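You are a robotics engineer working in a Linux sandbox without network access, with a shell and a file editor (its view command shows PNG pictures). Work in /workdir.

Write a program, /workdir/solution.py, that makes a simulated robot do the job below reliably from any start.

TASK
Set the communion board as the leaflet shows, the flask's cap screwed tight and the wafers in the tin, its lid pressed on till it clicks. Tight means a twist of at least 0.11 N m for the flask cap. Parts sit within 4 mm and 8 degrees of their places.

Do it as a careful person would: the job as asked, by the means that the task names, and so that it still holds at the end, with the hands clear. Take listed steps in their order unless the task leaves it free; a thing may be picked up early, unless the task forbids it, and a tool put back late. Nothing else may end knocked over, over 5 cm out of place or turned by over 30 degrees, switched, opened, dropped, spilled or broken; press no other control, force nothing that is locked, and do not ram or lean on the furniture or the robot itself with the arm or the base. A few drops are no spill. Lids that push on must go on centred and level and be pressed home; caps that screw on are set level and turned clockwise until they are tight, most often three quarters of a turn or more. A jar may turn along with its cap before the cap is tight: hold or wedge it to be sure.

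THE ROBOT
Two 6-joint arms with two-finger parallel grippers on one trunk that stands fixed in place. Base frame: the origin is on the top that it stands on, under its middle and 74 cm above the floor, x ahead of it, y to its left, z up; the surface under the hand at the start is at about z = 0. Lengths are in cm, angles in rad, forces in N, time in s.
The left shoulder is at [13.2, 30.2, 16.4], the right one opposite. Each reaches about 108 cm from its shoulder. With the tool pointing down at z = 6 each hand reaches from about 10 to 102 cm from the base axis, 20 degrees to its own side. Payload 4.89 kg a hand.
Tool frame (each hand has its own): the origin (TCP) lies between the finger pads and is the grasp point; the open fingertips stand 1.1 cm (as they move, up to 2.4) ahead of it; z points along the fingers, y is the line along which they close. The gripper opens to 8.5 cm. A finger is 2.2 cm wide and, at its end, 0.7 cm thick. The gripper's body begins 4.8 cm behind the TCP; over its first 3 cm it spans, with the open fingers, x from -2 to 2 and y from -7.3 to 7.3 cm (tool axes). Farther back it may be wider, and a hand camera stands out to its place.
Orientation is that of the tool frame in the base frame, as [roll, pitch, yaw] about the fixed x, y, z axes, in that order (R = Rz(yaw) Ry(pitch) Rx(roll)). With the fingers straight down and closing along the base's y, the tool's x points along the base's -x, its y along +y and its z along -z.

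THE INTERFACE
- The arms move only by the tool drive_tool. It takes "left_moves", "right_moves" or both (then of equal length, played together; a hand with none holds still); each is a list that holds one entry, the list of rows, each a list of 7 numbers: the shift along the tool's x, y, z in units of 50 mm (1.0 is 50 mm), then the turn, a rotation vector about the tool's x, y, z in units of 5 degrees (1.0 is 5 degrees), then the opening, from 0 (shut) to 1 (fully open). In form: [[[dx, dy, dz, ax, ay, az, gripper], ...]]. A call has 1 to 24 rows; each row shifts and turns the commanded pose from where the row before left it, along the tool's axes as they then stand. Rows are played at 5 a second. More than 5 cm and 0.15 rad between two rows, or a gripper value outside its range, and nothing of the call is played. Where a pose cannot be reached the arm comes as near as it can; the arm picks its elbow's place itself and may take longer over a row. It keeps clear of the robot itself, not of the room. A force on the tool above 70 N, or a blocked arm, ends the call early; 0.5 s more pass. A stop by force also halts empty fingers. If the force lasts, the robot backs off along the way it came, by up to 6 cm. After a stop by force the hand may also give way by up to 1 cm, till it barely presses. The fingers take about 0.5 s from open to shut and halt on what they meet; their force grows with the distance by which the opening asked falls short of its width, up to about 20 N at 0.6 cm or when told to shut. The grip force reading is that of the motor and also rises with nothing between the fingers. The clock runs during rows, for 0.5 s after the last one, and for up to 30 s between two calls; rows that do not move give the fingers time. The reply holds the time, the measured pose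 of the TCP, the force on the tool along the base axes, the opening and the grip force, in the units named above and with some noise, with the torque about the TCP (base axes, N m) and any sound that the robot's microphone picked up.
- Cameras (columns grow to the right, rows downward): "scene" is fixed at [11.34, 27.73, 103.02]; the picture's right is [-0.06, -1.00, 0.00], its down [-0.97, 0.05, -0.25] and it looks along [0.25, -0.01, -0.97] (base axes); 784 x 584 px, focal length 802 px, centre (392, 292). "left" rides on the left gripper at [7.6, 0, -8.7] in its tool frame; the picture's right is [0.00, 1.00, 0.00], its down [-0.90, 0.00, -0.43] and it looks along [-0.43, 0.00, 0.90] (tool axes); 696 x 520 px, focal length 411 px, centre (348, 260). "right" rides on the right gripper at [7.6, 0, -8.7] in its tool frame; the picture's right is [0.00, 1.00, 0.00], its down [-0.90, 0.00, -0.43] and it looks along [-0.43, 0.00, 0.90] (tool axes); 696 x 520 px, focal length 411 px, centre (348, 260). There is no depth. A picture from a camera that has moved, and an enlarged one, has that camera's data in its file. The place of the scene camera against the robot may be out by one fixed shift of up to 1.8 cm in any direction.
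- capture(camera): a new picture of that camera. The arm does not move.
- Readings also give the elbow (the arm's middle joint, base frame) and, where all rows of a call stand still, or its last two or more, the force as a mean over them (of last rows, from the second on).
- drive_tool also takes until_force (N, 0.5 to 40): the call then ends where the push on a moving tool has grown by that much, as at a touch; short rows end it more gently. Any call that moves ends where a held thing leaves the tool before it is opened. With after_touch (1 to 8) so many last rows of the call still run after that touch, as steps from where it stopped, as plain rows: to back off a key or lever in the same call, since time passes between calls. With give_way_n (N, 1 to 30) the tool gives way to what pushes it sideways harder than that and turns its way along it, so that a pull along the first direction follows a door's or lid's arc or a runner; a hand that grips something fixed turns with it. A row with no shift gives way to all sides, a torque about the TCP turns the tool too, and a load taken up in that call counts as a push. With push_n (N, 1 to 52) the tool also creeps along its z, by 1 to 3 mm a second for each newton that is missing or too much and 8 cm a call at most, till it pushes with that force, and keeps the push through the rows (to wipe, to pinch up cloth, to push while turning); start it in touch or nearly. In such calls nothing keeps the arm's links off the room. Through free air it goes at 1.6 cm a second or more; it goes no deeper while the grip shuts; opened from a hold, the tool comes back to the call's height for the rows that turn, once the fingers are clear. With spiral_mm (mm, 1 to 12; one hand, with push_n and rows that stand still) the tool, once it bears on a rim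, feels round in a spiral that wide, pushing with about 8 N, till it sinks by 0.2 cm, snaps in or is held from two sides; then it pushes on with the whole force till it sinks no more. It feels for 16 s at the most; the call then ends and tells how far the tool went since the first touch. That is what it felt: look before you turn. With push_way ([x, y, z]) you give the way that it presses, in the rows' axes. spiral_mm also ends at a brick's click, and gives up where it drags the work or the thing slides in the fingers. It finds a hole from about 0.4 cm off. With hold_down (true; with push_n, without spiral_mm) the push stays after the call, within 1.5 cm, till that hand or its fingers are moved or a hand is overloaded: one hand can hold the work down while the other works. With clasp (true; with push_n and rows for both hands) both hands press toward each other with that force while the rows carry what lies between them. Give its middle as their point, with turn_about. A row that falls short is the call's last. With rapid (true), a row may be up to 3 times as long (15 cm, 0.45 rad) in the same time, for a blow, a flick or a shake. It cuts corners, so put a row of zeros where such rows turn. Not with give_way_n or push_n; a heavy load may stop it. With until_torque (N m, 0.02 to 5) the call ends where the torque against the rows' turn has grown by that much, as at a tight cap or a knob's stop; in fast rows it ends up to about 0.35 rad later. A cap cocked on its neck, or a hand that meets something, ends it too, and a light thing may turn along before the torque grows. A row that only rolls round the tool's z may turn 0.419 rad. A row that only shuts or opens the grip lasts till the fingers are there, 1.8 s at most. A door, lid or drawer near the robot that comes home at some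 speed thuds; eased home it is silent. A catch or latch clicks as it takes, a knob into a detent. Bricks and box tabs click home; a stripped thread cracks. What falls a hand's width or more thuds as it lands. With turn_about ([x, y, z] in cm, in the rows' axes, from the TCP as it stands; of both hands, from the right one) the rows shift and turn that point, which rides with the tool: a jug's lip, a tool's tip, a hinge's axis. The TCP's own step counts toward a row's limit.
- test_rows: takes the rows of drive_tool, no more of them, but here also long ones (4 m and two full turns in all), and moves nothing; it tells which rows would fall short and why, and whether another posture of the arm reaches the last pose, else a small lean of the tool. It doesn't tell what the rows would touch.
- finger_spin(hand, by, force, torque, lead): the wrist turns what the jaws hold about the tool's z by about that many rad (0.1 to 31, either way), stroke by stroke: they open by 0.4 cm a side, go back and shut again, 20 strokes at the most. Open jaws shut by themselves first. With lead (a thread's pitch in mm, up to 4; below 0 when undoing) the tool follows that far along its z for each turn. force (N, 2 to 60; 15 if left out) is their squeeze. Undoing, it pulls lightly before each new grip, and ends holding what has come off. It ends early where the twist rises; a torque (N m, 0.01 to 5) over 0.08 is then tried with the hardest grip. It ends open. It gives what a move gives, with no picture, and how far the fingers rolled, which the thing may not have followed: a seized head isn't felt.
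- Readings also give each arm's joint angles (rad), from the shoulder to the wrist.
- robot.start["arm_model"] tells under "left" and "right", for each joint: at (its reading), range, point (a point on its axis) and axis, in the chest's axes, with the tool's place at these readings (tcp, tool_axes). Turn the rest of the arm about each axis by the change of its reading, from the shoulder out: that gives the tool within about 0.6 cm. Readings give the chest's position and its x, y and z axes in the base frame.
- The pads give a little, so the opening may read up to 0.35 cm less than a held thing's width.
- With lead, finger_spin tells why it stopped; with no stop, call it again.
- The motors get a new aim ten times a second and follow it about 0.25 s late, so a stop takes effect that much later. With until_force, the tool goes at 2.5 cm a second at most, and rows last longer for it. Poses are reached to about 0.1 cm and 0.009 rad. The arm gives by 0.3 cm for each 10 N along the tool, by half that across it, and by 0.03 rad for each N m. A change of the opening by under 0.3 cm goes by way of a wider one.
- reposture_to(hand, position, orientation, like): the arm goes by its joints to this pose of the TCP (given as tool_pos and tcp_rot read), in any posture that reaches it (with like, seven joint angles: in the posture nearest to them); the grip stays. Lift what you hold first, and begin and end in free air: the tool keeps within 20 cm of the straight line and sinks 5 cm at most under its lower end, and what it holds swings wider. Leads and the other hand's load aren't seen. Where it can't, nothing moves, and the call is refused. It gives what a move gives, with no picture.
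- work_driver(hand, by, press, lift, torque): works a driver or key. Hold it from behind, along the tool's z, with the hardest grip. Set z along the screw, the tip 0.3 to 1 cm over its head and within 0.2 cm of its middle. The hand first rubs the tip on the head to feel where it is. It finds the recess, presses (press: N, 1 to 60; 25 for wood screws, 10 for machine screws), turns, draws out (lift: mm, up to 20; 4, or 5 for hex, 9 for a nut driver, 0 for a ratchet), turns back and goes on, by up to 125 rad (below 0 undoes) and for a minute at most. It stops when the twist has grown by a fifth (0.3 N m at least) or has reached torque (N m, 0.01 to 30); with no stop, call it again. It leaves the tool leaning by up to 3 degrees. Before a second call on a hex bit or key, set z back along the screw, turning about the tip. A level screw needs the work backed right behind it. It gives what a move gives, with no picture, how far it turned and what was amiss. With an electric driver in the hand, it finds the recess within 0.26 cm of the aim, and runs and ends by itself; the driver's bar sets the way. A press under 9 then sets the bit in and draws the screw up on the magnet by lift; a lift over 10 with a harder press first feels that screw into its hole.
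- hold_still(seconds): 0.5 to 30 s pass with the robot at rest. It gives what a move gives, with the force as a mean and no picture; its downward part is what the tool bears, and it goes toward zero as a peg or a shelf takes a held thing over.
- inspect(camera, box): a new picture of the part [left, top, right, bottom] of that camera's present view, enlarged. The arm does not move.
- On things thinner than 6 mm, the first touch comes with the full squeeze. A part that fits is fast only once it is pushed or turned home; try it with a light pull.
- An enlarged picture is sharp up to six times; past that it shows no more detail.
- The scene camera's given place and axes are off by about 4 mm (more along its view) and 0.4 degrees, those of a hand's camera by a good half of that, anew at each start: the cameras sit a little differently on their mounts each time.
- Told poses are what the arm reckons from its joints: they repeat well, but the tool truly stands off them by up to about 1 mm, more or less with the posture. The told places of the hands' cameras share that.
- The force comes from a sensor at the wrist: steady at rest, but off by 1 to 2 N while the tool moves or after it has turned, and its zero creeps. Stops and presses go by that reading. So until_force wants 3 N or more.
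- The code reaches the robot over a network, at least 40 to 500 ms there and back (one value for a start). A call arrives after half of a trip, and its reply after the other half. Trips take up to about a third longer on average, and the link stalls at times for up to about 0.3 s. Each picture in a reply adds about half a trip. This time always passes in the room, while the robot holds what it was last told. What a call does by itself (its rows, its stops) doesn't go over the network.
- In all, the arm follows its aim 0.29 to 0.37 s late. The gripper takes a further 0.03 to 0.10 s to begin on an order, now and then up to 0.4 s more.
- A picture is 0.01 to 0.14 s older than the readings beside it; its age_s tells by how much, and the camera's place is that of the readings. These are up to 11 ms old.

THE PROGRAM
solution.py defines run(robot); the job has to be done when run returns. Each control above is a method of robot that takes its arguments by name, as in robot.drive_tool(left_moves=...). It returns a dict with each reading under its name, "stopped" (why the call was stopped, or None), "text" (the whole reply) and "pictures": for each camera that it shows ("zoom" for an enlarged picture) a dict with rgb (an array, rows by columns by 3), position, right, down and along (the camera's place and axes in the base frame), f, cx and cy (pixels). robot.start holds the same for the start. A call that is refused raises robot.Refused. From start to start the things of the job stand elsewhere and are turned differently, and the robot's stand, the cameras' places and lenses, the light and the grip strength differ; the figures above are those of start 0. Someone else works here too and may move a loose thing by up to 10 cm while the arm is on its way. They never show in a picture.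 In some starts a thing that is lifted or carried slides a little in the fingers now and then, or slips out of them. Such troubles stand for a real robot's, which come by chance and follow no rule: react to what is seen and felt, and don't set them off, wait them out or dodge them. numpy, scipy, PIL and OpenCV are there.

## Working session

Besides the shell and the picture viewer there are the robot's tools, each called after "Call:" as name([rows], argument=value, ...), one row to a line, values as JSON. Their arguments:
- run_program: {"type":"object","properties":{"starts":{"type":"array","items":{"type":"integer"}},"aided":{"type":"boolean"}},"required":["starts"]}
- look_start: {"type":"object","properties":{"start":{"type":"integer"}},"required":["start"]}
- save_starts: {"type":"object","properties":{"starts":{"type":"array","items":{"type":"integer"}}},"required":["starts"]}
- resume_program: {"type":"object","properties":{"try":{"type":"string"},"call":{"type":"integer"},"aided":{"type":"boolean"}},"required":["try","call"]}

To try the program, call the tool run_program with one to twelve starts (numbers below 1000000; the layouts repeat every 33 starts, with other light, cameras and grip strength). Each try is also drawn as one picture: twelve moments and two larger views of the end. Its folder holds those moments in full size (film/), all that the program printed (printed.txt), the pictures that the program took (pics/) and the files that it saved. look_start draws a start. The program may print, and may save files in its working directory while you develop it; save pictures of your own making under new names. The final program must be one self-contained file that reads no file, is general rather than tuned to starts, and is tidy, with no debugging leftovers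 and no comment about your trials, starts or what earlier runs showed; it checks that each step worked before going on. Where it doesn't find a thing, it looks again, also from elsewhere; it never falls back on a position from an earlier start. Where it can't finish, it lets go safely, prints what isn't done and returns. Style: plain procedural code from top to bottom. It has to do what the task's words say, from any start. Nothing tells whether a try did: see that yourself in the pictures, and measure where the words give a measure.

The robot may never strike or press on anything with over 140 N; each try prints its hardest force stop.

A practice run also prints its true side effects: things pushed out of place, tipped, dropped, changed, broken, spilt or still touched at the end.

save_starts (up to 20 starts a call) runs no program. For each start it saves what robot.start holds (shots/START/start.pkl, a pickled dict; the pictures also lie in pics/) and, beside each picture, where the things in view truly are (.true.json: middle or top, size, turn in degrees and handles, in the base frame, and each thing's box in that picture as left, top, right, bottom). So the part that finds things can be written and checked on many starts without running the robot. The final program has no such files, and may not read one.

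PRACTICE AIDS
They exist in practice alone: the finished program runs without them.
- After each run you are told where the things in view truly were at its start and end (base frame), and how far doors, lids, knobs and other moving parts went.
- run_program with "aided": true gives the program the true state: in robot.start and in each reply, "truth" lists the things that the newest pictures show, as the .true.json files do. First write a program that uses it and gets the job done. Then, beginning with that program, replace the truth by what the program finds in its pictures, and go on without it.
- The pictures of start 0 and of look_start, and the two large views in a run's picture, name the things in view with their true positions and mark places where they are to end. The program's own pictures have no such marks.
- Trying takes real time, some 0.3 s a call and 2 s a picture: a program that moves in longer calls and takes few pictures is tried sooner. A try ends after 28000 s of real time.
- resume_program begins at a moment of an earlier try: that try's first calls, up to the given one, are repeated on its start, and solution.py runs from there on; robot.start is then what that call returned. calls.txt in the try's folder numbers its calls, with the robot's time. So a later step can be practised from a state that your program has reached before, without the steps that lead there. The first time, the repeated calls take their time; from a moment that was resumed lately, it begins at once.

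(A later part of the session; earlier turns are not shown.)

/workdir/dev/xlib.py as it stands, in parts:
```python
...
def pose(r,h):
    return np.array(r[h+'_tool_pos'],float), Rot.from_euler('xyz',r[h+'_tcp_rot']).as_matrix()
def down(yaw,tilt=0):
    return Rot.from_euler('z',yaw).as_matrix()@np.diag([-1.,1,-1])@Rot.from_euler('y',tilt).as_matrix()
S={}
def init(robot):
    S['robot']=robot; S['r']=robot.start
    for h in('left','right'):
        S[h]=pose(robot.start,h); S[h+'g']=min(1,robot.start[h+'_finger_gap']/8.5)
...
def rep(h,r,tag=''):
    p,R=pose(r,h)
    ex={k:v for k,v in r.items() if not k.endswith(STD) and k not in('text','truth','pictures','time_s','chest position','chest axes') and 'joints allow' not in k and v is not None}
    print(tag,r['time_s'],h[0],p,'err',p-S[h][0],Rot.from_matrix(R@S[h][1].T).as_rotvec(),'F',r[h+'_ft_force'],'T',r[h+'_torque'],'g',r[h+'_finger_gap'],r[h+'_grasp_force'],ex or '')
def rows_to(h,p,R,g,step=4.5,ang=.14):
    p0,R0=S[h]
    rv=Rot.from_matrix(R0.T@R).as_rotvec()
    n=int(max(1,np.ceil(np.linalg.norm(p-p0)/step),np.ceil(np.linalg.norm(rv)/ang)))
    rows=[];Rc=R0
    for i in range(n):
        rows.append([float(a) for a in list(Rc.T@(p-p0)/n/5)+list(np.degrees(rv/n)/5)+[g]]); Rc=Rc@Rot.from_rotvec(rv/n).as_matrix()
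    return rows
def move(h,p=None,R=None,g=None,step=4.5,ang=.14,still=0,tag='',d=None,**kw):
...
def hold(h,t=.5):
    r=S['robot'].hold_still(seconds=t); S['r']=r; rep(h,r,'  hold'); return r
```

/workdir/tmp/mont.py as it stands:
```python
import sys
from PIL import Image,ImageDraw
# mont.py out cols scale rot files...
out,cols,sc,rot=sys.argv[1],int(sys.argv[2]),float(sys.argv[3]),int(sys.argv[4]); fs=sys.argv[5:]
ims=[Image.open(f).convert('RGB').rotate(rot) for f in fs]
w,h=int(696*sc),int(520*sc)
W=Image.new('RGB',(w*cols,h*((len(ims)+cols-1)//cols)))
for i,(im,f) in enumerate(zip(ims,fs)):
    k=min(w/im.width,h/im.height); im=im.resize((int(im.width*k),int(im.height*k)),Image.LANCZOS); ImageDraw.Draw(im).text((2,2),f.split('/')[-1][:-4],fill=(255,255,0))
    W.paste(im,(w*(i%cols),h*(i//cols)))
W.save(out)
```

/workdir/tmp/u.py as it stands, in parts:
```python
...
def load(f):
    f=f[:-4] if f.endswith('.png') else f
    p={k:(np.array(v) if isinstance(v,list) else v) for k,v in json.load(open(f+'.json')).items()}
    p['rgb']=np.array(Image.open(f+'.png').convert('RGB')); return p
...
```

```bash
cd /workdir; sed -e "s/, 'right_mean.*//" -e 's/ T .*g \([0-9]\)/ g \1/' runs/004_start0/printed.txt | cut -c1-210| head -42; ls runs/004_start0; python3 -c "
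import pickle,re,collections
r=pickle.load(open('runs/004_start0/reach.pkl','rb'))
c=collections.OrderedDict()
for h in('left','right'):
    xs=sorted({k[1] for k in r if k[0]==h})[::-1]; ys=sorted({k[2] for k in r if k[0]==h})[::-1]
    print(h[0],' ',''.join('%3d'%y for y in ys))
    for x in xs:
        s=''
        for y in ys:
            t=re.sub(r'short by.*?rad','',r[h,x,y]).replace(h+' hand','')
            t=re.sub(r'-?\d+\.\d+','#',t)
            c.setdefault(t,len(c)); s+='%3d'%c[t]
        print('%3d'%x,s)
for t,i in c.items(): print(i,t[:200])
"
```

```text
 2.6 r [ 34.92 -35.    29.92] err [-0.08  0.   -0.08] [ 0.004 -0.002  0.   ] F [-0.1, 0.4, 0.0] g 8.52 0.1 
 4.4 l [30.01 44.91 19.99] err [ 0.01 -0.09 -0.01] [ 0.002 -0.004  0.002] F [0.1, 0.3, -0.1] g 8.52 0.0 
  hold 5.7 l [30.03 44.91 20.02] err [ 0.03 -0.09  0.02] [0.002 0.    0.002] F [0.1, 0.2, 0.0] g 8.52 0.1 {'left_mean force': [0.03, 0.23, -0.2]
  hold 7.0 l [30.03 44.91 20.02] err [ 0.03 -0.09  0.02] [0.002 0.    0.002] F [0.0, 0.1, -0.1] g 8.52 0.1 {'left_mean force': [-0.05, 0.07, -0.03]
 9.5 l [24.96 29.96 15.08] err [-0.04 -0.04  0.08] [ 0.003 -0.004  0.004] F [0.9, 2.2, -0.3] g 8.52 0.0 
  hold 10.7 l [24.95 29.97 15.08] err [-0.05 -0.03  0.08] [ 0.003 -0.003  0.002] F [0.8, 2.5, -0.3] g 8.52 0.0 {'left_mean force': [0.85, 2.34, -0.26]
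  hold 12.0 l [24.95 29.97 15.08] err [-0.05 -0.03  0.08] [ 0.003 -0.003  0.002] F [1.1, 2.6, -0.3] g 8.52 0.1 {'left_mean force': [0.85, 2.47, -0.31]
 15.1 l [27.98 47.93 14.98] err [-0.02 -0.07 -0.02] [-0.002  0.002  0.001] F [-0.6, -1.6, 0.4] g 8.52 0.0 
  hold 16.4 l [27.94 47.97 14.99] err [-0.06 -0.03 -0.01] [0.001 0.001 0.002] F [-0.4, -1.6, 0.8] g 8.52 0.0 {'left_mean force': [-0.45, -1.38, 0.6]
  hold 17.6 l [27.94 47.97 14.99] err [-0.06 -0.03 -0.01] [0.001 0.001 0.002] F [-0.3, -1.2, 0.6] g 8.52 0.1 {'left_mean force': [-0.19, -1.35, 0.71]
 18.7 l [27.95 47.97 14.07] err [-0.05 -0.03  0.07] [0.001 0.001 0.002] F [-1.4, -0.8, 0.6] g 8.52 0.1 
  hold 20.0 l [27.95 47.97 14.08] err [-0.05 -0.03  0.08] [0.001 0.001 0.002] F [-1.4, -0.4, 0.7] g 8.52 0.1 {'left_mean force': [-1.34, -0.54, 0.56]
  hold 21.3 l [27.95 47.97 14.08] err [-0.05 -0.03  0.08] [0.001 0.001 0.002] F [-1.4, -0.6, 0.6] g 8.52 0.1 {'left_mean force': [-1.33, -0.47, 0.48]
 22.4 l [28.06 47.97 14.1 ] err [-0.04 -0.03  0.1 ] [0.001 0.001 0.002] F [-1.3, -0.4, 0.8] g 8.52 0.1 
  hold 23.7 l [28.06 47.97 14.09] err [-0.04 -0.03  0.09] [0.001 0.001 0.002] F [-1.0, -0.8, 0.5] g 8.52 0.1 {'left_mean force': [-0.92, -0.6, 0.5]
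  hold 25.0 l [28.06 47.97 14.1 ] err [-0.04 -0.03  0.1 ] [0.001 0.001 0.002] F [-0.8, -0.6, 0.7] g 8.52 0.0 {'left_mean force': [-0.87, -0.62, 0.53]
 26.1 l [28.07 48.06 14.07] err [-0.03 -0.04  0.07] [0.001 0.001 0.002] F [-1.3, -1.0, 0.5] g 8.52 0.0 
  hold 27.4 l [28.07 48.06 14.07] err [-0.03 -0.04  0.07] [0.001 0.001 0.002] F [-0.7, -0.9, 0.7] g 8.52 0.0 {'left_mean force': [-1.08, -0.87, 0.4]
  hold 28.6 l [28.07 48.06 14.07] err [-0.03 -0.04  0.07] [0.001 0.001 0.002] F [-0.8, -0.7, 0.7] g 8.52 0.0 {'left_mean force': [-1.08, -0.58, 0.38]
 29.8 l [28.07 48.06 14.07] err [-0.03 -0.04  0.07] [0.001 0.001 0.002] F [-1.1, -1.0, 0.7] g 8.52 0.1 {'left_mean force': [-0.99, -0.63, 0.43]
  hold 31.1 l [28.07 48.06 14.07] err [-0.03 -0.04  0.07] [0.001 0.001 0.002] F [-1.0, -0.7, 0.4] g 8.52 0.0 {'left_mean force': [-1.04, -0.68, 0.51]
  hold 32.3 l [28.07 48.06 14.07] err [-0.03 -0.04  0.07] [0.001 0.001 0.002] F [-1.1, -0.6, 0.0] g 8.52 0.0 {'left_mean force': [-0.93, -0.63, 0.51]
 36.6 l [29.98 46.94 14.03] err [-0.02 -0.06  0.03] [-0.     0.001  0.003] F [0.9, 2.8, -0.7] g 8.52 0.1 {'left_mean force': [1.12, 2.63, -0.56]
  hold 37.9 l [29.98 46.94 14.03] err [-0.02 -0.06  0.03] [-0.     0.001  0.003] F [0.8, 2.5, -0.9] g 8.52 0.1 {'left_mean force': [0.8, 2.63, -0.44]
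 39.6 l [29.97 46.91  4.02] err [-0.03 -0.09  0.02] [-0.     0.001  0.003] F [1.7, 2.4, -0.8] g 8.52 0.1 
  hold 40.9 l [29.96 46.91  4.02] err [-0.04 -0.09  0.02] [-0.     0.001  0.003] F [1.3, 3.0, -0.8] g 8.52 0.0 {'left_mean force': [1.31, 2.58, -1.01]
 42.0 l [29.96 46.94  3.44] err [-0.04 -0.06  0.44] [-0.     0.001  0.003] F [1.7, 2.5, -0.2] g 8.52 0.1 {'left hand out of reach, approached as far as the arm can': "row 1 (row 1: the arm would meet the robot'
 47.4 l [29.98 46.91  3.34] err [-0.02 -0.09  2.54] [-0.     0.001  0.003] F [0.4, -0.3, -0.1] g 8.52 0.1 
  hold 48.6 l [29.98 46.91  3.34] err [-0.02 -0.09  2.54] [-0.     0.001  0.003] F [0.5, -0.7, -0.2] g 8.52 0.0 {'left_mean force': [0.3, -0.4, -0.1]
 50.1 l [29.96 46.9   4.34] err [-0.04 -0.1   2.54] [-0.     0.001  0.003] F [-0.3, -0.1, -0.8] g 8.52 0.1 {'left_mean force': [-0.67, -0.51, -0.55]
 51.6 l [29.93 46.93  5.53] err [-0.07 -0.07  2.53] [-0.     0.001  0.003] F [-0.7, -0.3, -0.8] g 6.84 0.2 {'left_mean force': [-0.67, -0.32, -0.54]
 56.9 l [29.98 46.93  3.34] err [-0.02 -0.07  2.54] [-0.     0.001  0.003] F [0.6, -0.1, 1.1] g 6.84 0.1 
  hold 58.2 l [29.98 46.93  3.35] err [-0.02 -0.07  2.55] [-0.     0.001  0.003] F [0.5, -0.2, 1.0] g 6.84 0.1 {'left_mean force': [0.52, -0.14, 0.9]
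 59.7 l [29.98 46.91  4.37] err [-0.02 -0.09  2.57] [-0.     0.001  0.003] F [0.4, 0.2, 0.2] g 6.84 0.0 {'left_mean force': [0.52, -0.17, 0.47]
 61.2 l [29.98 46.92  5.55] err [-0.02 -0.08  2.55] [-0.     0.001  0.003] F [-0.2, -0.2, 0.5] g 5.11 0.1 {'left_mean force': [-0.13, -0.41, 0.6]
 66.6 l [29.93 46.98  3.32] err [-0.07 -0.02  2.52] [-0.     0.001  0.003] F [0.6, 0.1, 0.3] g 5.11 0.0 
  hold 67.8 l [29.93 46.98  3.33] err [-0.07 -0.02  2.53] [-0.     0.001  0.003] F [0.4, 0.3, 0.2] g 5.11 0.0 {'left_mean force': [0.5, 0.27, 0.5]
 69.4 l [29.89 46.96  4.34] err [-0.11 -0.04  2.54] [-0.     0.001  0.003] F [0.8, 0.3, 0.2] g 5.11 0.0 {'left_mean force': [0.52, -0.04, 0.38]
 70.9 l [29.94 46.94  5.54] err [-0.06 -0.06  2.54] [-0.     0.001  0.003] F [-0.1, -0.5, 0.0] g 3.43 0.1 {'left_mean force': [0.26, -0.26, 0.02]
 76.2 l [29.99 46.98  3.39] err [-0.01 -0.02  2.59] [-0.     0.001  0.003] F [0.3, 0.0, 0.7] g 3.43 0.1 
  hold 77.4 l [29.99 46.98  3.39] err [-0.01 -0.02  2.59] [-0.     0.001  0.003] F [0.0, 0.4, 0.5] g 3.43 0.0 {'left_mean force': [0.09, 0.4, 0.44]
 78.9 l [29.96 46.93  4.35] err [-0.04 -0.07  2.55] [-0.     0.001  0.003] F [0.8, 0.3, 0.0] g 3.43 0.0 {'left_mean force': [0.48, 0.37, 0.21]
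calls.txt
film
film.png
pics
printed.txt
reach.pkl
solution.py
l    57 54 51 48 45 42 39 36 33 30 27 24 21 18 15 12  9  6  3
 27   0  0  1  1  1  1  1  1  1  0  0  0  0  0  0  0  0  0  0
 24   0  1  2  2  2  2  1  1  1  1  0  0  0  0  0  0  0  0  0
 21   2  2  2  2  2  2  2  2  1  1  1  0  0  0  0  0  0  0  0
 18   2  2  2  2  3  3  3  3  2  1  1  1  0  0  0  0  0  0  0
 15   2  2  3  3  3  3  3  3  3  2  1  1  1  0  0  0  0  0  0
 12   2  3  3  3  3  3  3  3  3  3  2  1  1  0  0  0  0  0  0
  9   3  3  3  3  3  3  3  3  3  3  2  1  1  0  0  0  0  0  1
  6   2  3  3  3  3  3  3  3  3  3  2  2  1  0  0  0  0  1  2
  3   2  3  3  3  3  3  3  3  3  3  2  2  1  0  0  0  1  4  3
r    51 48 45 42 39 36 33 30 27 24 21 18 15 12  9  6  3  0
 27   5  5  0  0  0  0  0  0  0  0  0  0  0  0  0  0  0  0
 24   5  6  7  0  0  0  0  0  0  0  0  0  0  0  0  0  0  0
 21   8  8  8  8  6  1  0  0  0  0  0  0  0  0  0  0  0  0
 18   8  8  8  8  8  8  1  0  0  0  0  0  0  0  0  0  0  0
 15   8  8  8  8  8  8  4  0  0  0  0  0  0  0  0  0  0  0
 12   8  8  8  8  8  8  8  0  0  0  0  0  0  0  0  0  0  0
  9   8  8  8  8  8  8  8  9  0  0  0  0  0  0  0  0  4  4
  6   8  8  8  8  8  8  8  9  0  0  0  0  0  0  0  4  3  3
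  3   8  8  8  8  8  8  8  9  0  0  0  0  1  1  1  4  3  3
0 every row is in reach
1  would fall short: row 2 (row 2: the arm would meet the robot's body; ; no clear posture reaches the last pose from here; it does with the tool turned by [#, #, #] rad about the base axes)
2  would fall short: row 1, 2 (row 1: the arm would meet the robot's body; ; no clear posture reaches the last pose from here; it does with the tool turned by [#, #, #] rad about the base axes)
3  would fall short: row 1, 2 (row 1: the arm would meet the robot's body; ; no clear posture reaches the last pose from here)
4  would fall short: row 2 (row 2: the arm would meet the robot's body; ; no clear posture reaches the last pose from here)
5  would fall short: row 1, 2 (row 1: joint 3 at its end (1 is at the shoulder); ; no clear posture reaches the last pose from here; it does with the tool turned by [#, #, #] rad about the base axes)
6  would fall short: row 1, 2 (row 1: the arm would meet the other arm; ; no clear posture reaches the last pose from here; it does with the tool turned by [#, #, #] rad about the base axes)
7  would fall short: row 1, 2 (row 1: the arm would meet the other arm; ; another posture of the arm reaches the last pose)
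8  would fall short: row 1, 2 (row 1: the arm would meet the other arm; ; no clear posture reaches the last pose from here)
9  would fall short: row 2 (row 2: the arm would meet the other arm; ; no clear posture reaches the last pose from here; it does with the tool turned by [#, #, #] rad about the base axes)
```

```bash
cd /workdir; python3 - <<'E'
s=open('dev/xlib.py').read()
s=s.replace("    p0,R0=S[h]\n    rv","    p0,R0=pose(S['r'],h)\n    rv")
s=s.replace("and 'joints allow' not in k","and 'joints allow' not in k and 'mean force' not in k").replace("'err',p-S[h][0],Rot.from_matrix(R@S[h][1].T).as_rotvec(),","'yaw %.2f'%np.arctan2(-R[1,0],-R[0,0]),")
s+='''
def tip(gap): return 2.42-5.715*(1-np.sqrt(1-(gap/11.43-.087)**2))
def fine(h,p=None,R=None,**kw):
    move(h,p,R,still=2,tag=None,**kw); return move(h,still=1,tag=None)
def grip(h,g,tag='grip'):
    r=S['robot'].drive_tool(**{h+'_moves':[[[0,0,0,0,0,0,g]]*3]}); S['r']=r; S[h+'g']=g; rep(h,r,tag); return r
def call(name,h,**kw):
    r=getattr(S['robot'],name)(**kw); S['r']=r; S[h]=pose(r,h); rep(h,r,name); return r
def cap(h,box=None):
    S['robot'].capture(camera=h)
    if box: S['robot'].inspect(camera=h,box=box)
def pick(h,xy,yaw,dia,z,up=12):
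    fine(h,[*xy,15],down(yaw),g=min(1,(dia+2)/8.5)); cap(h)
    fine(h,[*xy,z+tip(dia)],step=2); cap(h,[198,150,498,450])
    grip(h,0); cap(h,[198,150,498,450])
    move(h,[*xy,up],step=2,still=2,tag='lift'); cap(h,[198,150,498,450])
'''
open('dev/xlib.py','w').write(s)
E
cat dev/xlib.py - > solution.py <<'E'
def B(u,v): return np.array([30.6+v,14.3-u])
def run(robot):
    init(robot)
    move('left',[30,70,50],down(0.6))
    h='right'
    fine(h,[17,5,20],down(1.57))
    fine(h,[17,5,4])
    for g in (1,.6,.3,0):
        move(h,[17,5,3],g=g,still=2,tag=None)
        move(h,[17,5,.6],step=.1,until_force=3,tag='touch'); hold(h)
        move(h,d=[0,0,1.5],still=2,tag=None)
    move(h,[17,5,15],g=1,tag=None)
    pick(h,[18.3,16.6],1.57,3.6,2.8)
    fine(h,[*B(-9.2,3),2.8+tip(3.6)+3.4]); cap(h,[198,150,498,450])
    move(h,d=[0,0,-3.5],step=.15,until_force=4,tag='insert'); hold(h); cap(h)
    grip(h,.6); move(h,d=[0,0,8],step=2,still=2,tag=None); cap(h,[198,100,498,400])
    pick(h,[40.4,39.2],1.57,2.7,.35,up=15)
    fine(h,[*B(-9.2,3),15],down(2.5)); cap(h)
    fine(h,[*B(-9.2,3),12.2]); cap(h,[198,150,498,450])
    move(h,d=[0,0,-3],step=.1,until_force=3,tag='capon'); hold(h); cap(h,[198,150,498,450])
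    for i in range(6):
        call('drive_tool',h,right_moves=[[[0,0,0,0,0,1.5,0]]*6],push_n=6,until_torque=.15); cap(h)
E
```

```text
(no output)
```

Call:
run_program(starts=[0], aided=true)

```text
start 0: the program ran to its end; ended at 116 s after 82 calls; force stops 0; side effects: cm cap is still touched; picture: runs/005_start0/film.png
truly, at the start (base frame, cm): communion board middle [30.6, 14.3, 1.2], turned -90.0 degrees; communion cup middle [40.6, 32.3, 1.9], turned 28.0 degrees; communion cup middle [43.1, 15.0, 1.9], turned 11.0 degrees; communion cup middle [43.1, 25.2, 1.9], turned 177.0 degrees; communion cup middle [48.5, 9.3, 1.9], turned -108.0 degrees; juice flask middle [18.3, 16.6, 3.9], turned 123.0 degrees; wafer pack middle [48.6, 23.7, 1.7], turned 170.0 degrees; footed plate middle [39.6, 53.4, 1.7], turned 134.0 degrees; brass cross middle [42.5, 45.8, 5.3], turned 171.0 degrees; flask cap middle [40.4, 39.2, 0.8], turned -156.0 degrees; tin lid middle [30.7, 36.4, 0.9], turned 15.0 degrees; ink cartridge middle [41.5, -7.2, 5.0], turned -90.0 degrees; ink cartridge middle [41.5, -12.8, 5.0], turned -90.0 degrees; cartridge block middle [41.5, -10.0, 1.4], turned -90.0 degrees; marker leaflet middle [61.9, -18.0, 13.3], turned -90.0 degrees; communion leaflet middle [61.9, 25.5, 13.3], turned -90.0 degrees
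truly, at the end (base frame, cm): communion board middle [30.6, 14.3, 1.2], turned -90.0 degrees; communion cup middle [40.6, 32.3, 1.9], turned 28.0 degrees; communion cup middle [43.1, 15.0, 1.9], turned 11.0 degrees; communion cup middle [43.1, 25.2, 1.9], turned 177.0 degrees; communion cup middle [48.5, 9.3, 1.9], turned -108.0 degrees; juice flask middle [33.6, 23.6, 4.7], turned 118.0 degrees; bread tin middle [10.0, 24.3, 1.5], turned 25.0 degrees; wafer pack middle [48.6, 23.7, 1.7], turned 170.0 degrees; footed plate middle [39.6, 53.4, 1.7], turned 134.0 degrees; brass cross middle [42.5, 45.8, 5.3], turned 171.0 degrees; flask cap middle [33.6, 23.6, 8.7], turned -5.0 degrees; tin lid middle [30.7, 36.4, 0.9], turned 15.0 degrees; communion leaflet middle [61.9, 25.5, 13.3], turned -90.0 degrees; ink cartridge middle [41.5, -7.2, 5.0], turned -90.0 degrees; filling stand middle [29.0, -9.0, 1.9], turned -90.0 degrees; cartridge block middle [41.5, -10.0, 1.4], turned -90.0 degrees
commanded pose now lies on the row's line, as far along as the tool got"}
  hold 39.7 r [17.05  5.08  2.37] yaw 1.58 F [0.5, -0.2, -0.3] T [0.02, 0.06, -0.01] g 0.0 14.9 
grip 52.8 r [18.33 16.55  5.06] yaw 1.57 F [0.6, 0.1, 0.0] T [-0.04, 0.05, -0.02] g 3.55 19.4 
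lift 55.6 r [18.28 16.61 11.98] yaw 1.57 F [-0.3, -0.2, -1.2] T [0.02, -0.06, -0.03] g 3.55 20.2 
insert 65.6 r [33.58 23.53  5.86] yaw 1.57 F [0.1, 0.0, -0.1] T [0.02, -0.04, -0.01] g 3.55 20.1 {'stopped': "stopped in row 21 (right hand): the force on the tool changed by as much as was asked; the commanded pose now lies on the row's line, as far along as the tool got", 'stopped in row 21 (right hand)': "the force on the tool changed by as much as was asked; the commanded pose now lies on the row's line, as far along as the tool got"}
  hold 66.9 r [33.58 23.53  5.86] yaw 1.57 F [0.2, 0.0, -0.1] T [0.03, 0.0, -0.01] g 3.55 19.5 
grip 69.0 r [33.58 23.53  5.86] yaw 1.57 F [0.0, 0.1, -0.4] T [-0.01, -0.01, -0.01] g 5.09 0.2 
grip 82.4 r [40.4  39.2   2.64] yaw 1.57 F [0.3, 0.5, 0.3] T [-0.06, 0.05, -0.01] g 2.69 19.6 
lift 86.0 r [40.47 39.17 15.05] yaw 1.57 F [-0.4, 0.2, -0.7] T [-0.03, -0.06, -0.02] g 2.69 20.0 
capon 99.0 r [33.6  23.56 10.66] yaw 2.50 F [-0.1, 0.5, -0.1] T [-0.08, 0.04, -0.01] g 2.69 19.9 {'stopped': "stopped in row 18 (right hand): the force on the tool changed by as much as was asked; the commanded pose now lies on the row's line, as far along as the tool got", 'stopped in row 18 (right hand)': "the force on the tool changed by as much as was asked; the commanded pose now lies on the row's line, as far along as the tool got"}
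  hold 100.3 r [33.58 23.55 10.66] yaw 2.50 F [-0.9, 0.1, -0.2] T [-0.07, 0.11, 0.0] g 2.69 19.7 
drive_tool 103.2 r [33.6  23.57 10.62] yaw 1.71 F [-0.5, -0.5, 5.9] T [-0.18, 0.12, 0.02] g 2.69 19.5 
drive_tool 105.7 r [33.61 23.53 10.58] yaw 0.93 F [-0.4, 0.3, 5.5] T [-0.19, 0.01, 0.05] g 2.69 19.4 
drive_tool 108.2 r [33.63 23.56 10.56] yaw 0.14 F [-1.5, -0.3, 4.9] T [-0.3, 0.0, 0.06] g 2.69 19.8 
drive_tool 110.7 r [33.63 23.55 10.52] yaw -0.65 F [-1.1, -1.3, 7.3] T [-0.29, 0.04, 0.08] g 2.69 19.6 
drive_tool 113.2 r [33.62 23.56 10.5 ] yaw -1.43 F [-1.0, -0.7, 4.5] T [-0.28, -0.04, 0.09] g 2.69 19.6 
drive_tool 115.8 r [33.63 23.51 10.48] yaw -2.08 F [-2.1, 1.3, 7.0] T [-0.21, 0.0, 0.1] g 2.69 20.1 {'right hand out of reach, approached as far as the arm can': 'row 6 (row 6: joint 6 at its end (1 is at the shoulder); short by 0.0 cm and 0.14 rad)'}
```

```bash
cd /workdir; grep -E "hold" runs/005_start0/printed.txt | cut -c1-120| head -4; P=runs/005_start0/pics; ls $P/*.png | xargs -n1 basename | tr '\n' ' '; python3 tmp/mont.py tmp/a.png 4 0.7 0 $(ls $P/*zoom.png) $(ls $P/*right.png | tail -2)
```

```text
  hold 18.8 r [17.02  5.    1.08] yaw 1.58 F [0.1, -0.3, 0.5] T [0.06, 0.0, 0.0] g 8.52 0.2 
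  hold 26.2 r [17.01  4.99  2.07] yaw 1.58 F [-0.2, -0.7, 0.4] T [0.08, -0.02, 0.01] g 5.11 0.1 
  hold 32.9 r [17.05  5.03  2.37] yaw 1.58 F [0.1, 0.1, -0.3] T [-0.03, 0.05, 0.01] g 2.52 0.0 
  hold 39.7 r [17.05  5.08  2.37] yaw 1.58 F [0.5, -0.2, -0.3] T [0.02, 0.06, -0.01] g 0.0 14.9 
000_left.png 000_right.png 000_scene.png 032_right.png 036_right.png 037_zoom.png 039_right.png 040_zoom.png 043_right.png 044_zoom.png 047_right.png 048_zoom.png 052_right.png 056_right.png 057_zoom.png 060_right.png 064_right.png 065_zoom.png 067_right.png 068_zoom.png 071_right.png 072_zoom.png 075_right.png 079_right.png 080_zoom.png 084_right.png 085_zoom.png 087_right.png 090_right.png 092_right.png 094_right.png 097_right.png 099_right.png 
```

View /workdir/tmp/a.png

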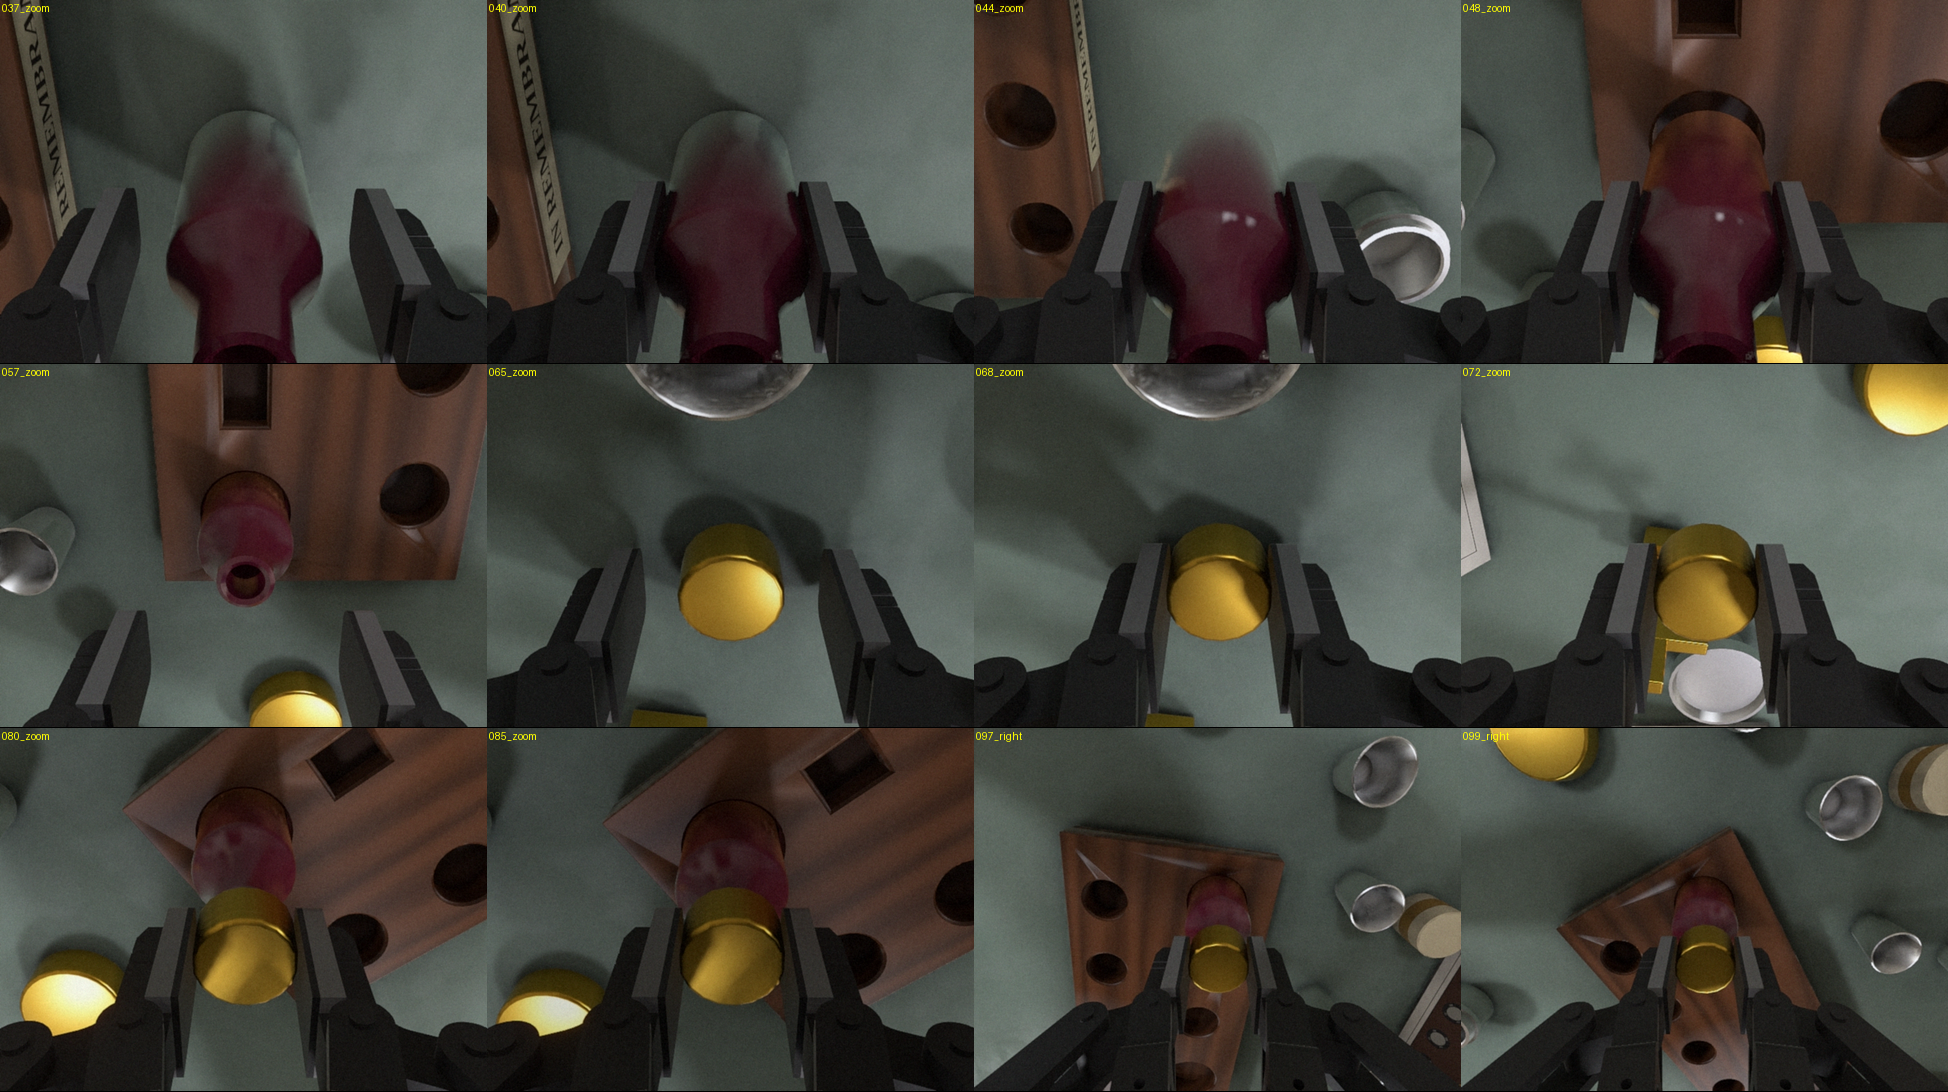

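```bash
cd /workdir; sed -i "s/and 'mean force' not in k/and 'mean force' not in k and 'stopped in' not in k/; s/ex or '')/str(ex).replace(\"; the commanded pose now lies on the row's line, as far along as the tool got\",'') if ex else '')/" dev/xlib.py
cat dev/xlib.py - > solution.py <<'E'
def B(u,v): return np.array([30.6+v,14.35-u])
def tr(robot,*names):
    r=robot.capture(camera='right')
    print('   ',[(t['name'],t['centre'],t['yaw'],t['tilt']) for t in r['truth'] if t['name'] in names])
def run(robot):
    init(robot)
    h='right'
    grip(h,.5)
    p=pose(S['r'],h)[0]
    move(h,p,down(0),tag=None); fine(h,p,down(2.5)); grip(h,0); tr(robot,'juice flask','flask cap')
    for i in range(10):
        r=call('drive_tool',h,right_moves=[[[0,0,0,0,0,.5,0]]*8],push_n=8 if i<6 else 25,until_torque=.3); tr(robot,'juice flask','flask cap')
        if r['stopped']: break
    hold(h)
    grip(h,.5); tr(robot,'juice flask','flask cap')
    move(h,d=[0,0,6],tag=None)
    pick(h,[10,24.3],1.57,5.1,1.7,up=15)
    fine(h,[*B(8.8,3),15],down(0.5)); cap(h)
    fine(h,[*B(8.8,3),1.7+tip(5.1)+3.4]); cap(h,[198,150,498,450])
    move(h,d=[0,0,-3.5],step=.15,until_force=4,tag='insert'); hold(h); cap(h)
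    grip(h,.8); move(h,d=[0,0,6],step=2,still=2,tag=None); cap(h,[198,100,498,400]); tr(robot,'bread tin')
    move(h,d=[0,0,6],tag=None)
    pick(h,[48.6,23.7],0,3.5,2.6,up=15)
    fine(h,[*B(8.8,3),15],down(0.5)); cap(h)
    fine(h,[*B(8.8,3),2.6+tip(3.5)+5.2]); cap(h,[198,150,498,450])
    move(h,d=[0,0,-4.5],step=.15,until_force=4,tag='insert'); hold(h); cap(h); tr(robot,'wafer pack')
    grip(h,.6); move(h,d=[0,0,6],step=2,still=2,tag=None); cap(h,[198,100,498,400]); tr(robot,'wafer pack')
    move(h,d=[0,0,3],tag=None)
    pick(h,[30.7,36.4],1.57,5.3,.4,up=15)
    fine(h,[*B(8.8,3),15],down(0.5)); cap(h)
    fine(h,[*B(8.8,3),.4+tip(5.3)+5.5]); cap(h,[198,150,498,450])
    move(h,d=[0,0,-4.5],step=.15,until_force=4,tag='insert'); hold(h); cap(h); tr(robot,'tin lid')
    for f in (8,15,22,30,40):
        call('drive_tool',h,right_moves=[[[0,0,0,0,0,0,0]]*6],push_n=f); tr(robot,'tin lid')
    grip(h,.8); move(h,d=[0,0,6],step=2,still=2,tag=None); cap(h,[198,100,498,400]); tr(robot,'tin lid')
E
```

```text
(no output)
```

Call:
resume_program(try="005_start0", call=81, aided=true)

```text
start 0: the program ran to its end; ended at 283 s after 129 calls; force stops 0; side effects: none; picture: runs/006_start0/film.png
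truly, at the start (base frame, cm): communion board middle [30.6, 14.3, 1.2], turned -90.0 degrees; communion cup middle [40.6, 32.3, 1.9], turned 28.0 degrees; communion cup middle [43.1, 15.0, 1.9], turned 11.0 degrees; communion cup middle [43.1, 25.2, 1.9], turned 177.0 degrees; communion cup middle [48.5, 9.3, 1.9], turned -108.0 degrees; juice flask middle [18.3, 16.6, 3.9], turned 123.0 degrees; wafer pack middle [48.6, 23.7, 1.7], turned 170.0 degrees; footed plate middle [39.6, 53.4, 1.7], turned 134.0 degrees; brass cross middle [42.5, 45.8, 5.3], turned 171.0 degrees; flask cap middle [40.4, 39.2, 0.8], turned -156.0 degrees; tin lid middle [30.7, 36.4, 0.9], turned 15.0 degrees; ink cartridge middle [41.5, -7.2, 5.0], turned -90.0 degrees; ink cartridge middle [41.5, -12.8, 5.0], turned -90.0 degrees; cartridge block middle [41.5, -10.0, 1.4], turned -90.0 degrees; marker leaflet middle [61.9, -18.0, 13.3], turned -90.0 degrees; communion leaflet middle [61.9, 25.5, 13.3], turned -90.0 degrees
truly, at the end (base frame, cm): communion board middle [30.6, 14.3, 1.2], turned -90.0 degrees; communion cup middle [40.6, 32.3, 1.9], turned 28.0 degrees; communion cup middle [43.1, 15.0, 1.9], turned 11.0 degrees; communion cup middle [43.1, 25.2, 1.9], turned 177.0 degrees; communion cup middle [48.5, 9.3, 1.9], turned -108.0 degrees; juice flask middle [33.5, 23.6, 4.7], turned 85.0 degrees; wafer pack middle [33.7, 5.6, 2.5], turned -162.0 degrees; footed plate middle [39.6, 53.4, 1.7], turned 134.0 degrees; brass cross middle [42.5, 45.8, 5.3], turned 171.0 degrees; flask cap middle [33.5, 23.6, 8.6], turned -180.0 degrees; tin lid middle [30.7, 36.4, 0.9], turned 15.0 degrees; ink cartridge middle [41.5, -7.2, 5.0], turned -90.0 degrees; filling stand middle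 [29.0, -9.0, 1.9], turned -90.0 degrees; cartridge block middle [41.5, -10.0, 1.4], turned -90.0 degrees; ink cartridge middle [41.5, -12.8, 5.0], turned -90.0 degrees; marker barrel middle [28.3, -21.6, 1.1], turned -85.0 degrees
 0.50 F [-0.1, -1.2, -0.1] T [0.19, -0.01, 0.01] g 0.0 15.7 
  hold 193.1 r [33.59  5.57  3.62] yaw 0.50 F [-0.2, -0.9, -0.3] T [0.15, -0.02, 0.0] g 0.0 15.4 
grip 196.1 r [33.6   5.56  3.8 ] yaw 0.50 F [-0.8, -1.3, 5.0] T [0.1, 0.03, 0.02] g 7.01 0.7 
    []
grip 211.1 r [48.63 23.7   4.92] yaw 0.00 F [-0.6, -0.3, 2.5] T [-0.03, -0.07, 0.04] g 3.36 19.7 
lift 214.4 r [48.56 23.68 14.94] yaw 0.00 F [-0.3, -0.1, -0.5] T [-0.01, -0.05, 0.03] g 3.36 19.9 
insert 231.1 r [33.67  5.58  5.96] yaw 0.50 F [0.1, 0.4, -0.1] T [-0.01, 0.03, -0.02] g 3.36 19.4 {'stopped': "stopped in row 6 (right hand): the force on the tool changed by as much as was asked"}
  hold 232.4 r [33.67  5.57  5.96] yaw 0.50 F [0.0, 0.2, -0.4] T [-0.02, 0.01, -0.03] g 3.36 19.3 
    [('wafer pack', [33.7, 5.6, 2.5], -162.0, 0)]
grip 234.9 r [33.67  5.57  5.95] yaw 0.50 F [0.3, 0.1, -0.7] T [0.01, 0.05, -0.04] g 5.09 0.0 
    [('wafer pack', [33.7, 5.6, 2.5], -162.0, 0)]
grip 247.9 r [31.42 27.44 14.89] yaw 1.27 F [0.5, -0.3, -0.8] T [0.07, 0.08, -0.04] g 0.0 16.1 
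lift 249.8 r [31.39 28.22 14.87] yaw 1.29 F [0.3, -0.4, -0.1] T [0.06, 0.06, -0.04] g 0.0 16.7 {'right hand out of reach, approached as far as the arm can': 'row 1 (row 1: the arm would meet the other arm; short by 1.0 cm and 0.035 rad)'}
insert 262.0 r [33.66  5.65  6.48] yaw 0.50 F [0.0, -0.3, 1.1] T [0.05, 0.01, 0.01] g 0.0 10.5 {'stopped': "stopped in row 12 (right hand): the force on the tool changed by as much as was asked"}
  hold 263.3 r [33.66  5.65  6.49] yaw 0.50 F [-0.1, -0.1, 0.9] T [0.02, 0.0, 0.01] g 0.0 10.7 
    [('tin lid', [30.7, 36.4, 0.9], 15.0, 0)]
drive_tool 266.3 r [33.66  5.63  6.45] yaw 0.50 F [-1.2, -1.5, 7.8] T [0.0, 0.04, 0.0] g 0.0 10.1 
    [('tin lid', [30.7, 36.4, 0.9], 15.0, 0)]
drive_tool 268.8 r [33.66  5.63  6.43] yaw 0.50 F [-2.8, -3.1, 14.8] T [-0.06, 0.05, 0.02] g 0.0 10.5 
    [('tin lid', [30.7, 36.4, 0.9], 15.0, 0)]
drive_tool 271.4 r [33.67  5.64  6.39] yaw 0.50 F [-4.4, -4.6, 22.8] T [-0.15, 0.08, 0.01] g 0.0 9.6 
    [('tin lid', [30.7, 36.4, 0.9], 15.0, 0)]
drive_tool 274.0 r [33.67  5.65  6.37] yaw 0.50 F [-5.6, -6.3, 30.2] T [-0.18, 0.16, 0.02] g 0.0 9.4 
    [('tin lid', [30.7, 36.4, 0.9], 15.0, 0)]
drive_tool 276.5 r [33.68  5.65  6.35] yaw 0.50 F [-7.6, -8.6, 39.9] T [-0.2, 0.18, -0.01] g 0.0 9.7 
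    [('tin lid', [30.7, 36.4, 0.9], 15.0, 0)]
grip 279.7 r [33.67  5.65  6.43] yaw 0.50 F [0.2, -0.4, -0.4] T [0.06, 0.05, 0.0] g 6.84 0.0 
    [('tin lid', [30.7, 36.4, 0.9], 15.0, 0)]
```

```bash
cd /workdir; cut -c1-260 runs/006_start0/printed.txt | head -26
```

```text
grip 117.9 r [33.62 23.52 10.49] yaw -2.08 F [-0.4, 0.7, -1.8] T [-0.17, -0.13, 0.09] g 4.32 0.1 
grip 129.8 r [33.67 23.52 10.55] yaw 2.50 F [0.4, 0.5, -0.3] T [-0.11, 0.1, -0.04] g 2.69 20.1 
    [('juice flask', [33.6, 23.6, 4.7], 118.0, 0), ('flask cap', [33.6, 23.6, 8.7], -5.0, 0)]
drive_tool 132.8 r [33.66 23.54 10.53] yaw 2.15 F [-0.7, -0.3, 7.9] T [0.04, 0.08, 0.02] g 2.69 20.1 
    [('juice flask', [33.6, 23.6, 4.7], 116.0, 0), ('flask cap', [33.6, 23.6, 8.6], -25.0, 0)]
drive_tool 135.7 r [33.64 23.53 10.5 ] yaw 1.81 F [-0.9, -0.8, 7.3] T [-0.23, 0.09, -0.01] g 2.69 19.9 
    [('juice flask', [33.6, 23.6, 4.7], 116.0, 0), ('flask cap', [33.6, 23.6, 8.6], -45.0, 0)]
drive_tool 138.7 r [33.65 23.52 10.49] yaw 1.46 F [-1.0, -1.0, 8.0] T [-0.1, -0.03, 0.01] g 2.69 19.6 
    [('juice flask', [33.6, 23.6, 4.7], 115.0, 0), ('flask cap', [33.6, 23.6, 8.6], -65.0, 1)]
drive_tool 141.6 r [33.6  23.54 10.49] yaw 1.10 F [-1.4, -1.1, 8.3] T [-0.19, 0.02, 0.03] g 2.69 19.0 
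    [('juice flask', [33.6, 23.6, 4.7], 115.0, 0), ('flask cap', [33.6, 23.6, 8.6], -85.0, 0)]
drive_tool 144.5 r [33.6  23.54 10.48] yaw 0.76 F [-1.1, -0.9, 7.9] T [-0.26, 0.04, 0.04] g 2.69 19.8 
    [('juice flask', [33.6, 23.6, 4.7], 114.0, 0), ('flask cap', [33.6, 23.6, 8.6], -104.0, 0)]
drive_tool 147.4 r [33.6  23.54 10.46] yaw 0.41 F [-1.3, -0.9, 7.7] T [-0.22, -0.01, 0.06] g 2.69 19.9 
    [('juice flask', [33.6, 23.6, 4.7], 114.0, 0), ('flask cap', [33.6, 23.6, 8.6], -125.0, 1)]
drive_tool 150.4 r [33.74 23.57  8.91] yaw 0.06 F [-0.9, -1.3, 17.7] T [-0.29, -0.07, 0.05] g 2.57 19.7 
    [('juice flask', [33.6, 23.6, 4.7], 114.0, 0), ('flask cap', [33.6, 23.6, 8.6], -132.0, 0)]
drive_tool 154.5 r [33.76 23.53  8.78] yaw -0.29 F [-0.9, -3.0, 24.3] T [-0.44, -0.02, 0.19] g 2.59 19.2 
    [('juice flask', [33.6, 23.6, 4.7], 109.0, 0), ('flask cap', [33.6, 23.6, 8.6], -151.0, 0)]
drive_tool 158.6 r [33.73 23.46  8.77] yaw -0.63 F [-2.3, -6.2, 24.6] T [-0.41, -0.02, 0.19] g 2.59 20.0 
    [('juice flask', [33.5, 23.6, 4.7], 94.0, 0), ('flask cap', [33.5, 23.6, 8.6], -171.0, 0)]
drive_tool 161.6 r [33.73 23.45  8.79] yaw -0.79 F [-0.4, 0.2, 0.5] T [-0.27, -0.12, 0.04] g 2.59 19.5 {'stopped': 'stopped in row 5 (right hand): the torque grew by the amount asked; the commanded pose is now the measured one'}
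    [('juice flask', [33.5, 23.6, 4.7], 85.0, 0), ('flask cap', [33.5, 23.7, 8.6], -180.0, 0)]
  hold 163.2 r [33.73 23.45  8.79] yaw -0.79 F [0.2, 0.3, -0.4] T [-0.24, -0.07, 0.05] g 2.59 19.6 
grip 164.9 r [33.73 23.45  8.79] yaw -0.79 F [-0.1, 0.9, -1.3] T [-0.22, -0.07, 0.06] g 4.25 0.1 
    [('juice flask', [33.5, 23.6, 4.7], 85.0, 0), ('flask cap', [33.5, 23.6, 8.6], -180.0, 0)]
```

```bash
cd /workdir; python3 - <<'E'
s=open('solution.py').read()
a=s.index("    for i in range(10):"); b=s.index("    hold(h)\n    grip(h,.5); tr")
s=s[:a]+'''    call('drive_tool',h,right_moves=[[[0,0,0,0,0,2,0]]*10],push_n=8); tr(robot,'juice flask','flask cap')
    for i in range(4):
        r=call('drive_tool',h,right_moves=[[[0,0,0,0,0,.5,0]]*8],push_n=8); tr(robot,'juice flask','flask cap')
    for i in range(8):
        R=pose(S['r'],h)[1]; d=R.T@np.array([0,-.08,0])/5
        r=call('drive_tool',h,right_moves=[[[float(d[0]),float(d[1]),0,0,0,0,0]]+[[0,0,0,0,0,.5,0]]*5]); tr(robot,'juice flask','flask cap','communion board')
'''+s[b:]
s=s.replace("    h='right'\n","    move('left',[5,80,50],down(1.5),tag=None); move('left',[-20,70,50],down(2.2),tag=None)\n    h='right'\n")
s=s.replace("print('   ',[(t['name'],t['centre'],t['yaw'],t['tilt'])","print('   ',[(t['name'][-5:],t['centre'],t['yaw'],t['tilt'])")
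open('solution.py','w').write(s)
E
```

```text
(no output)
```

Call:
resume_program(try="005_start0", call=81, aided=true)

```text
start 0: the program ran to its end; ended at 301 s after 137 calls; force stops 0; side effects: none; picture: runs/007_start0/film.png
truly, at the start (base frame, cm): communion board middle [30.6, 14.3, 1.2], turned -90.0 degrees; communion cup middle [40.6, 32.3, 1.9], turned 28.0 degrees; communion cup middle [43.1, 15.0, 1.9], turned 11.0 degrees; communion cup middle [43.1, 25.2, 1.9], turned 177.0 degrees; communion cup middle [48.5, 9.3, 1.9], turned -108.0 degrees; juice flask middle [18.3, 16.6, 3.9], turned 123.0 degrees; wafer pack middle [48.6, 23.7, 1.7], turned 170.0 degrees; footed plate middle [39.6, 53.4, 1.7], turned 134.0 degrees; brass cross middle [42.5, 45.8, 5.3], turned 171.0 degrees; flask cap middle [40.4, 39.2, 0.8], turned -156.0 degrees; tin lid middle [30.7, 36.4, 0.9], turned 15.0 degrees; ink cartridge middle [41.5, -7.2, 5.0], turned -90.0 degrees; ink cartridge middle [41.5, -12.8, 5.0], turned -90.0 degrees; cartridge block middle [41.5, -10.0, 1.4], turned -90.0 degrees; marker leaflet middle [61.9, -18.0, 13.3], turned -90.0 degrees; communion leaflet middle [61.9, 25.5, 13.3], turned -90.0 degrees
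truly, at the end (base frame, cm): communion board middle [30.6, 14.4, 1.2], turned -90.0 degrees; communion cup middle [40.6, 32.3, 1.9], turned 28.0 degrees; communion cup middle [43.1, 15.0, 1.9], turned 11.0 degrees; communion cup middle [43.1, 25.2, 1.9], turned 177.0 degrees; communion cup middle [48.5, 9.3, 1.9], turned -108.0 degrees; juice flask middle [33.5, 23.6, 4.7], turned 112.0 degrees; bread tin middle [10.0, 24.3, 1.5], turned 25.0 degrees; footed plate middle [39.6, 53.4, 1.7], turned 134.0 degrees; brass cross middle [42.5, 45.8, 5.3], turned 171.0 degrees; flask cap middle [33.5, 23.6, 8.5], turned 93.0 degrees; tin lid middle [33.7, 5.6, 3.5], turned -50.0 degrees; ink cartridge middle [41.5, -7.2, 5.0], turned -90.0 degrees; filling stand middle [29.0, -9.0, 1.9], turned -90.0 degrees; cartridge block middle [41.5, -10.0, 1.4], turned -90.0 degrees; ink cartridge middle [41.5, -12.8, 5.0], turned -90.0 degrees; marker barrel middle [28.3, -21.6, 1.1], turned -85.0 degrees
s the arm can': 'row 1 (row 1: joint 6 at its end (1 is at the shoulder); short by 1.3 cm and 0.14 rad)'}
insert 203.2 r [33.57  5.55  3.56] yaw 0.49 F [-0.6, 0.5, -0.3] T [-0.08, -0.1, -0.01] g 0.0 15.2 
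  hold 204.4 r [33.56  5.54  3.55] yaw 0.49 F [-0.7, 0.4, -0.4] T [-0.07, -0.11, 0.01] g 0.0 15.5 
grip 207.4 r [33.56  5.58  3.75] yaw 0.49 F [-2.1, -0.4, 5.4] T [-0.07, -0.16, -0.04] g 7.03 0.8 
    []
grip 222.6 r [48.63 23.67  4.9 ] yaw -0.00 F [-0.2, 0.5, -0.1] T [-0.1, -0.07, 0.0] g 3.36 19.9 
lift 225.9 r [48.63 23.66 14.95] yaw -0.00 F [0.0, 0.2, -0.7] T [-0.04, -0.03, -0.01] g 3.36 19.6 
insert 242.8 r [33.63  5.63  5.7 ] yaw 0.51 F [0.3, 0.3, 0.6] T [-0.06, 0.03, 0.01] g 3.36 19.8 {'stopped': "stopped in row 6 (right hand): the force on the tool changed by as much as was asked"}
  hold 244.1 r [33.63  5.63  5.7 ] yaw 0.50 F [0.4, 0.2, 0.5] T [-0.07, 0.06, 0.01] g 3.36 19.3 
    [(' pack', [33.6, 5.6, 2.5], -161.0, 0)]
grip 246.6 r [33.62  5.63  5.69] yaw 0.50 F [0.1, 0.3, 0.1] T [-0.07, 0.01, -0.02] g 5.09 0.2 
    [(' pack', [33.6, 5.6, 2.5], -161.0, 0)]
grip 262.2 r [30.7  36.42  2.39] yaw 1.57 F [0.8, -0.1, 0.4] T [0.05, 0.11, -0.01] g 5.23 19.2 
lift 265.7 r [30.7  36.31 15.01] yaw 1.57 F [0.8, 0.1, -0.1] T [-0.01, 0.15, -0.03] g 5.23 20.0 
insert 280.3 r [33.61  5.54  4.96] yaw 0.50 F [-0.1, -0.2, 1.1] T [-0.01, -0.05, 0.0] g 5.23 19.3 {'stopped': "stopped in row 23 (right hand): the force on the tool changed by as much as was asked"}
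  hold 281.6 r [33.61  5.53  4.96] yaw 0.50 F [-0.4, -0.5, 1.1] T [0.03, -0.06, 0.0] g 5.23 19.7 
    [('n lid', [33.6, 5.5, 3.5], -46.0, 1)]
drive_tool 284.5 r [33.67  5.56  4.89] yaw 0.50 F [-0.7, -0.7, 7.4] T [-0.03, -0.02, 0.0] g 5.23 19.9 
    [('n lid', [33.7, 5.6, 3.4], -46.0, 1)]
drive_tool 287.1 r [33.64  5.57  4.59] yaw 0.50 F [-0.1, -0.2, 12.9] T [-0.01, -0.01, -0.02] g 5.21 19.1 
    [('n lid', [33.7, 5.6, 3.4], -49.0, 0)]
drive_tool 289.6 r [33.64  5.57  4.46] yaw 0.50 F [-4.2, -1.1, 20.9] T [-0.16, 0.06, -0.01] g 5.21 19.3 
    [('n lid', [33.7, 5.6, 3.4], -50.0, 0)]
drive_tool 292.2 r [33.64  5.57  4.46] yaw 0.50 F [-6.3, -3.2, 30.5] T [-0.24, 0.12, -0.01] g 5.21 19.1 
    [('n lid', [33.7, 5.6, 3.4], -50.0, 0)]
drive_tool 294.7 r [33.64  5.57  4.46] yaw 0.50 F [-8.0, -5.7, 40.7] T [-0.26, 0.21, 0.01] g 5.21 19.4 
    [('n lid', [33.7, 5.6, 3.4], -50.0, 0)]
grip 297.6 r [33.65  5.58  4.51] yaw 0.50 F [-0.5, 0.0, 0.4] T [-0.03, -0.07, 0.01] g 6.84 0.0 
    [('n lid', [33.7, 5.6, 3.5], -50.0, 0)]
```

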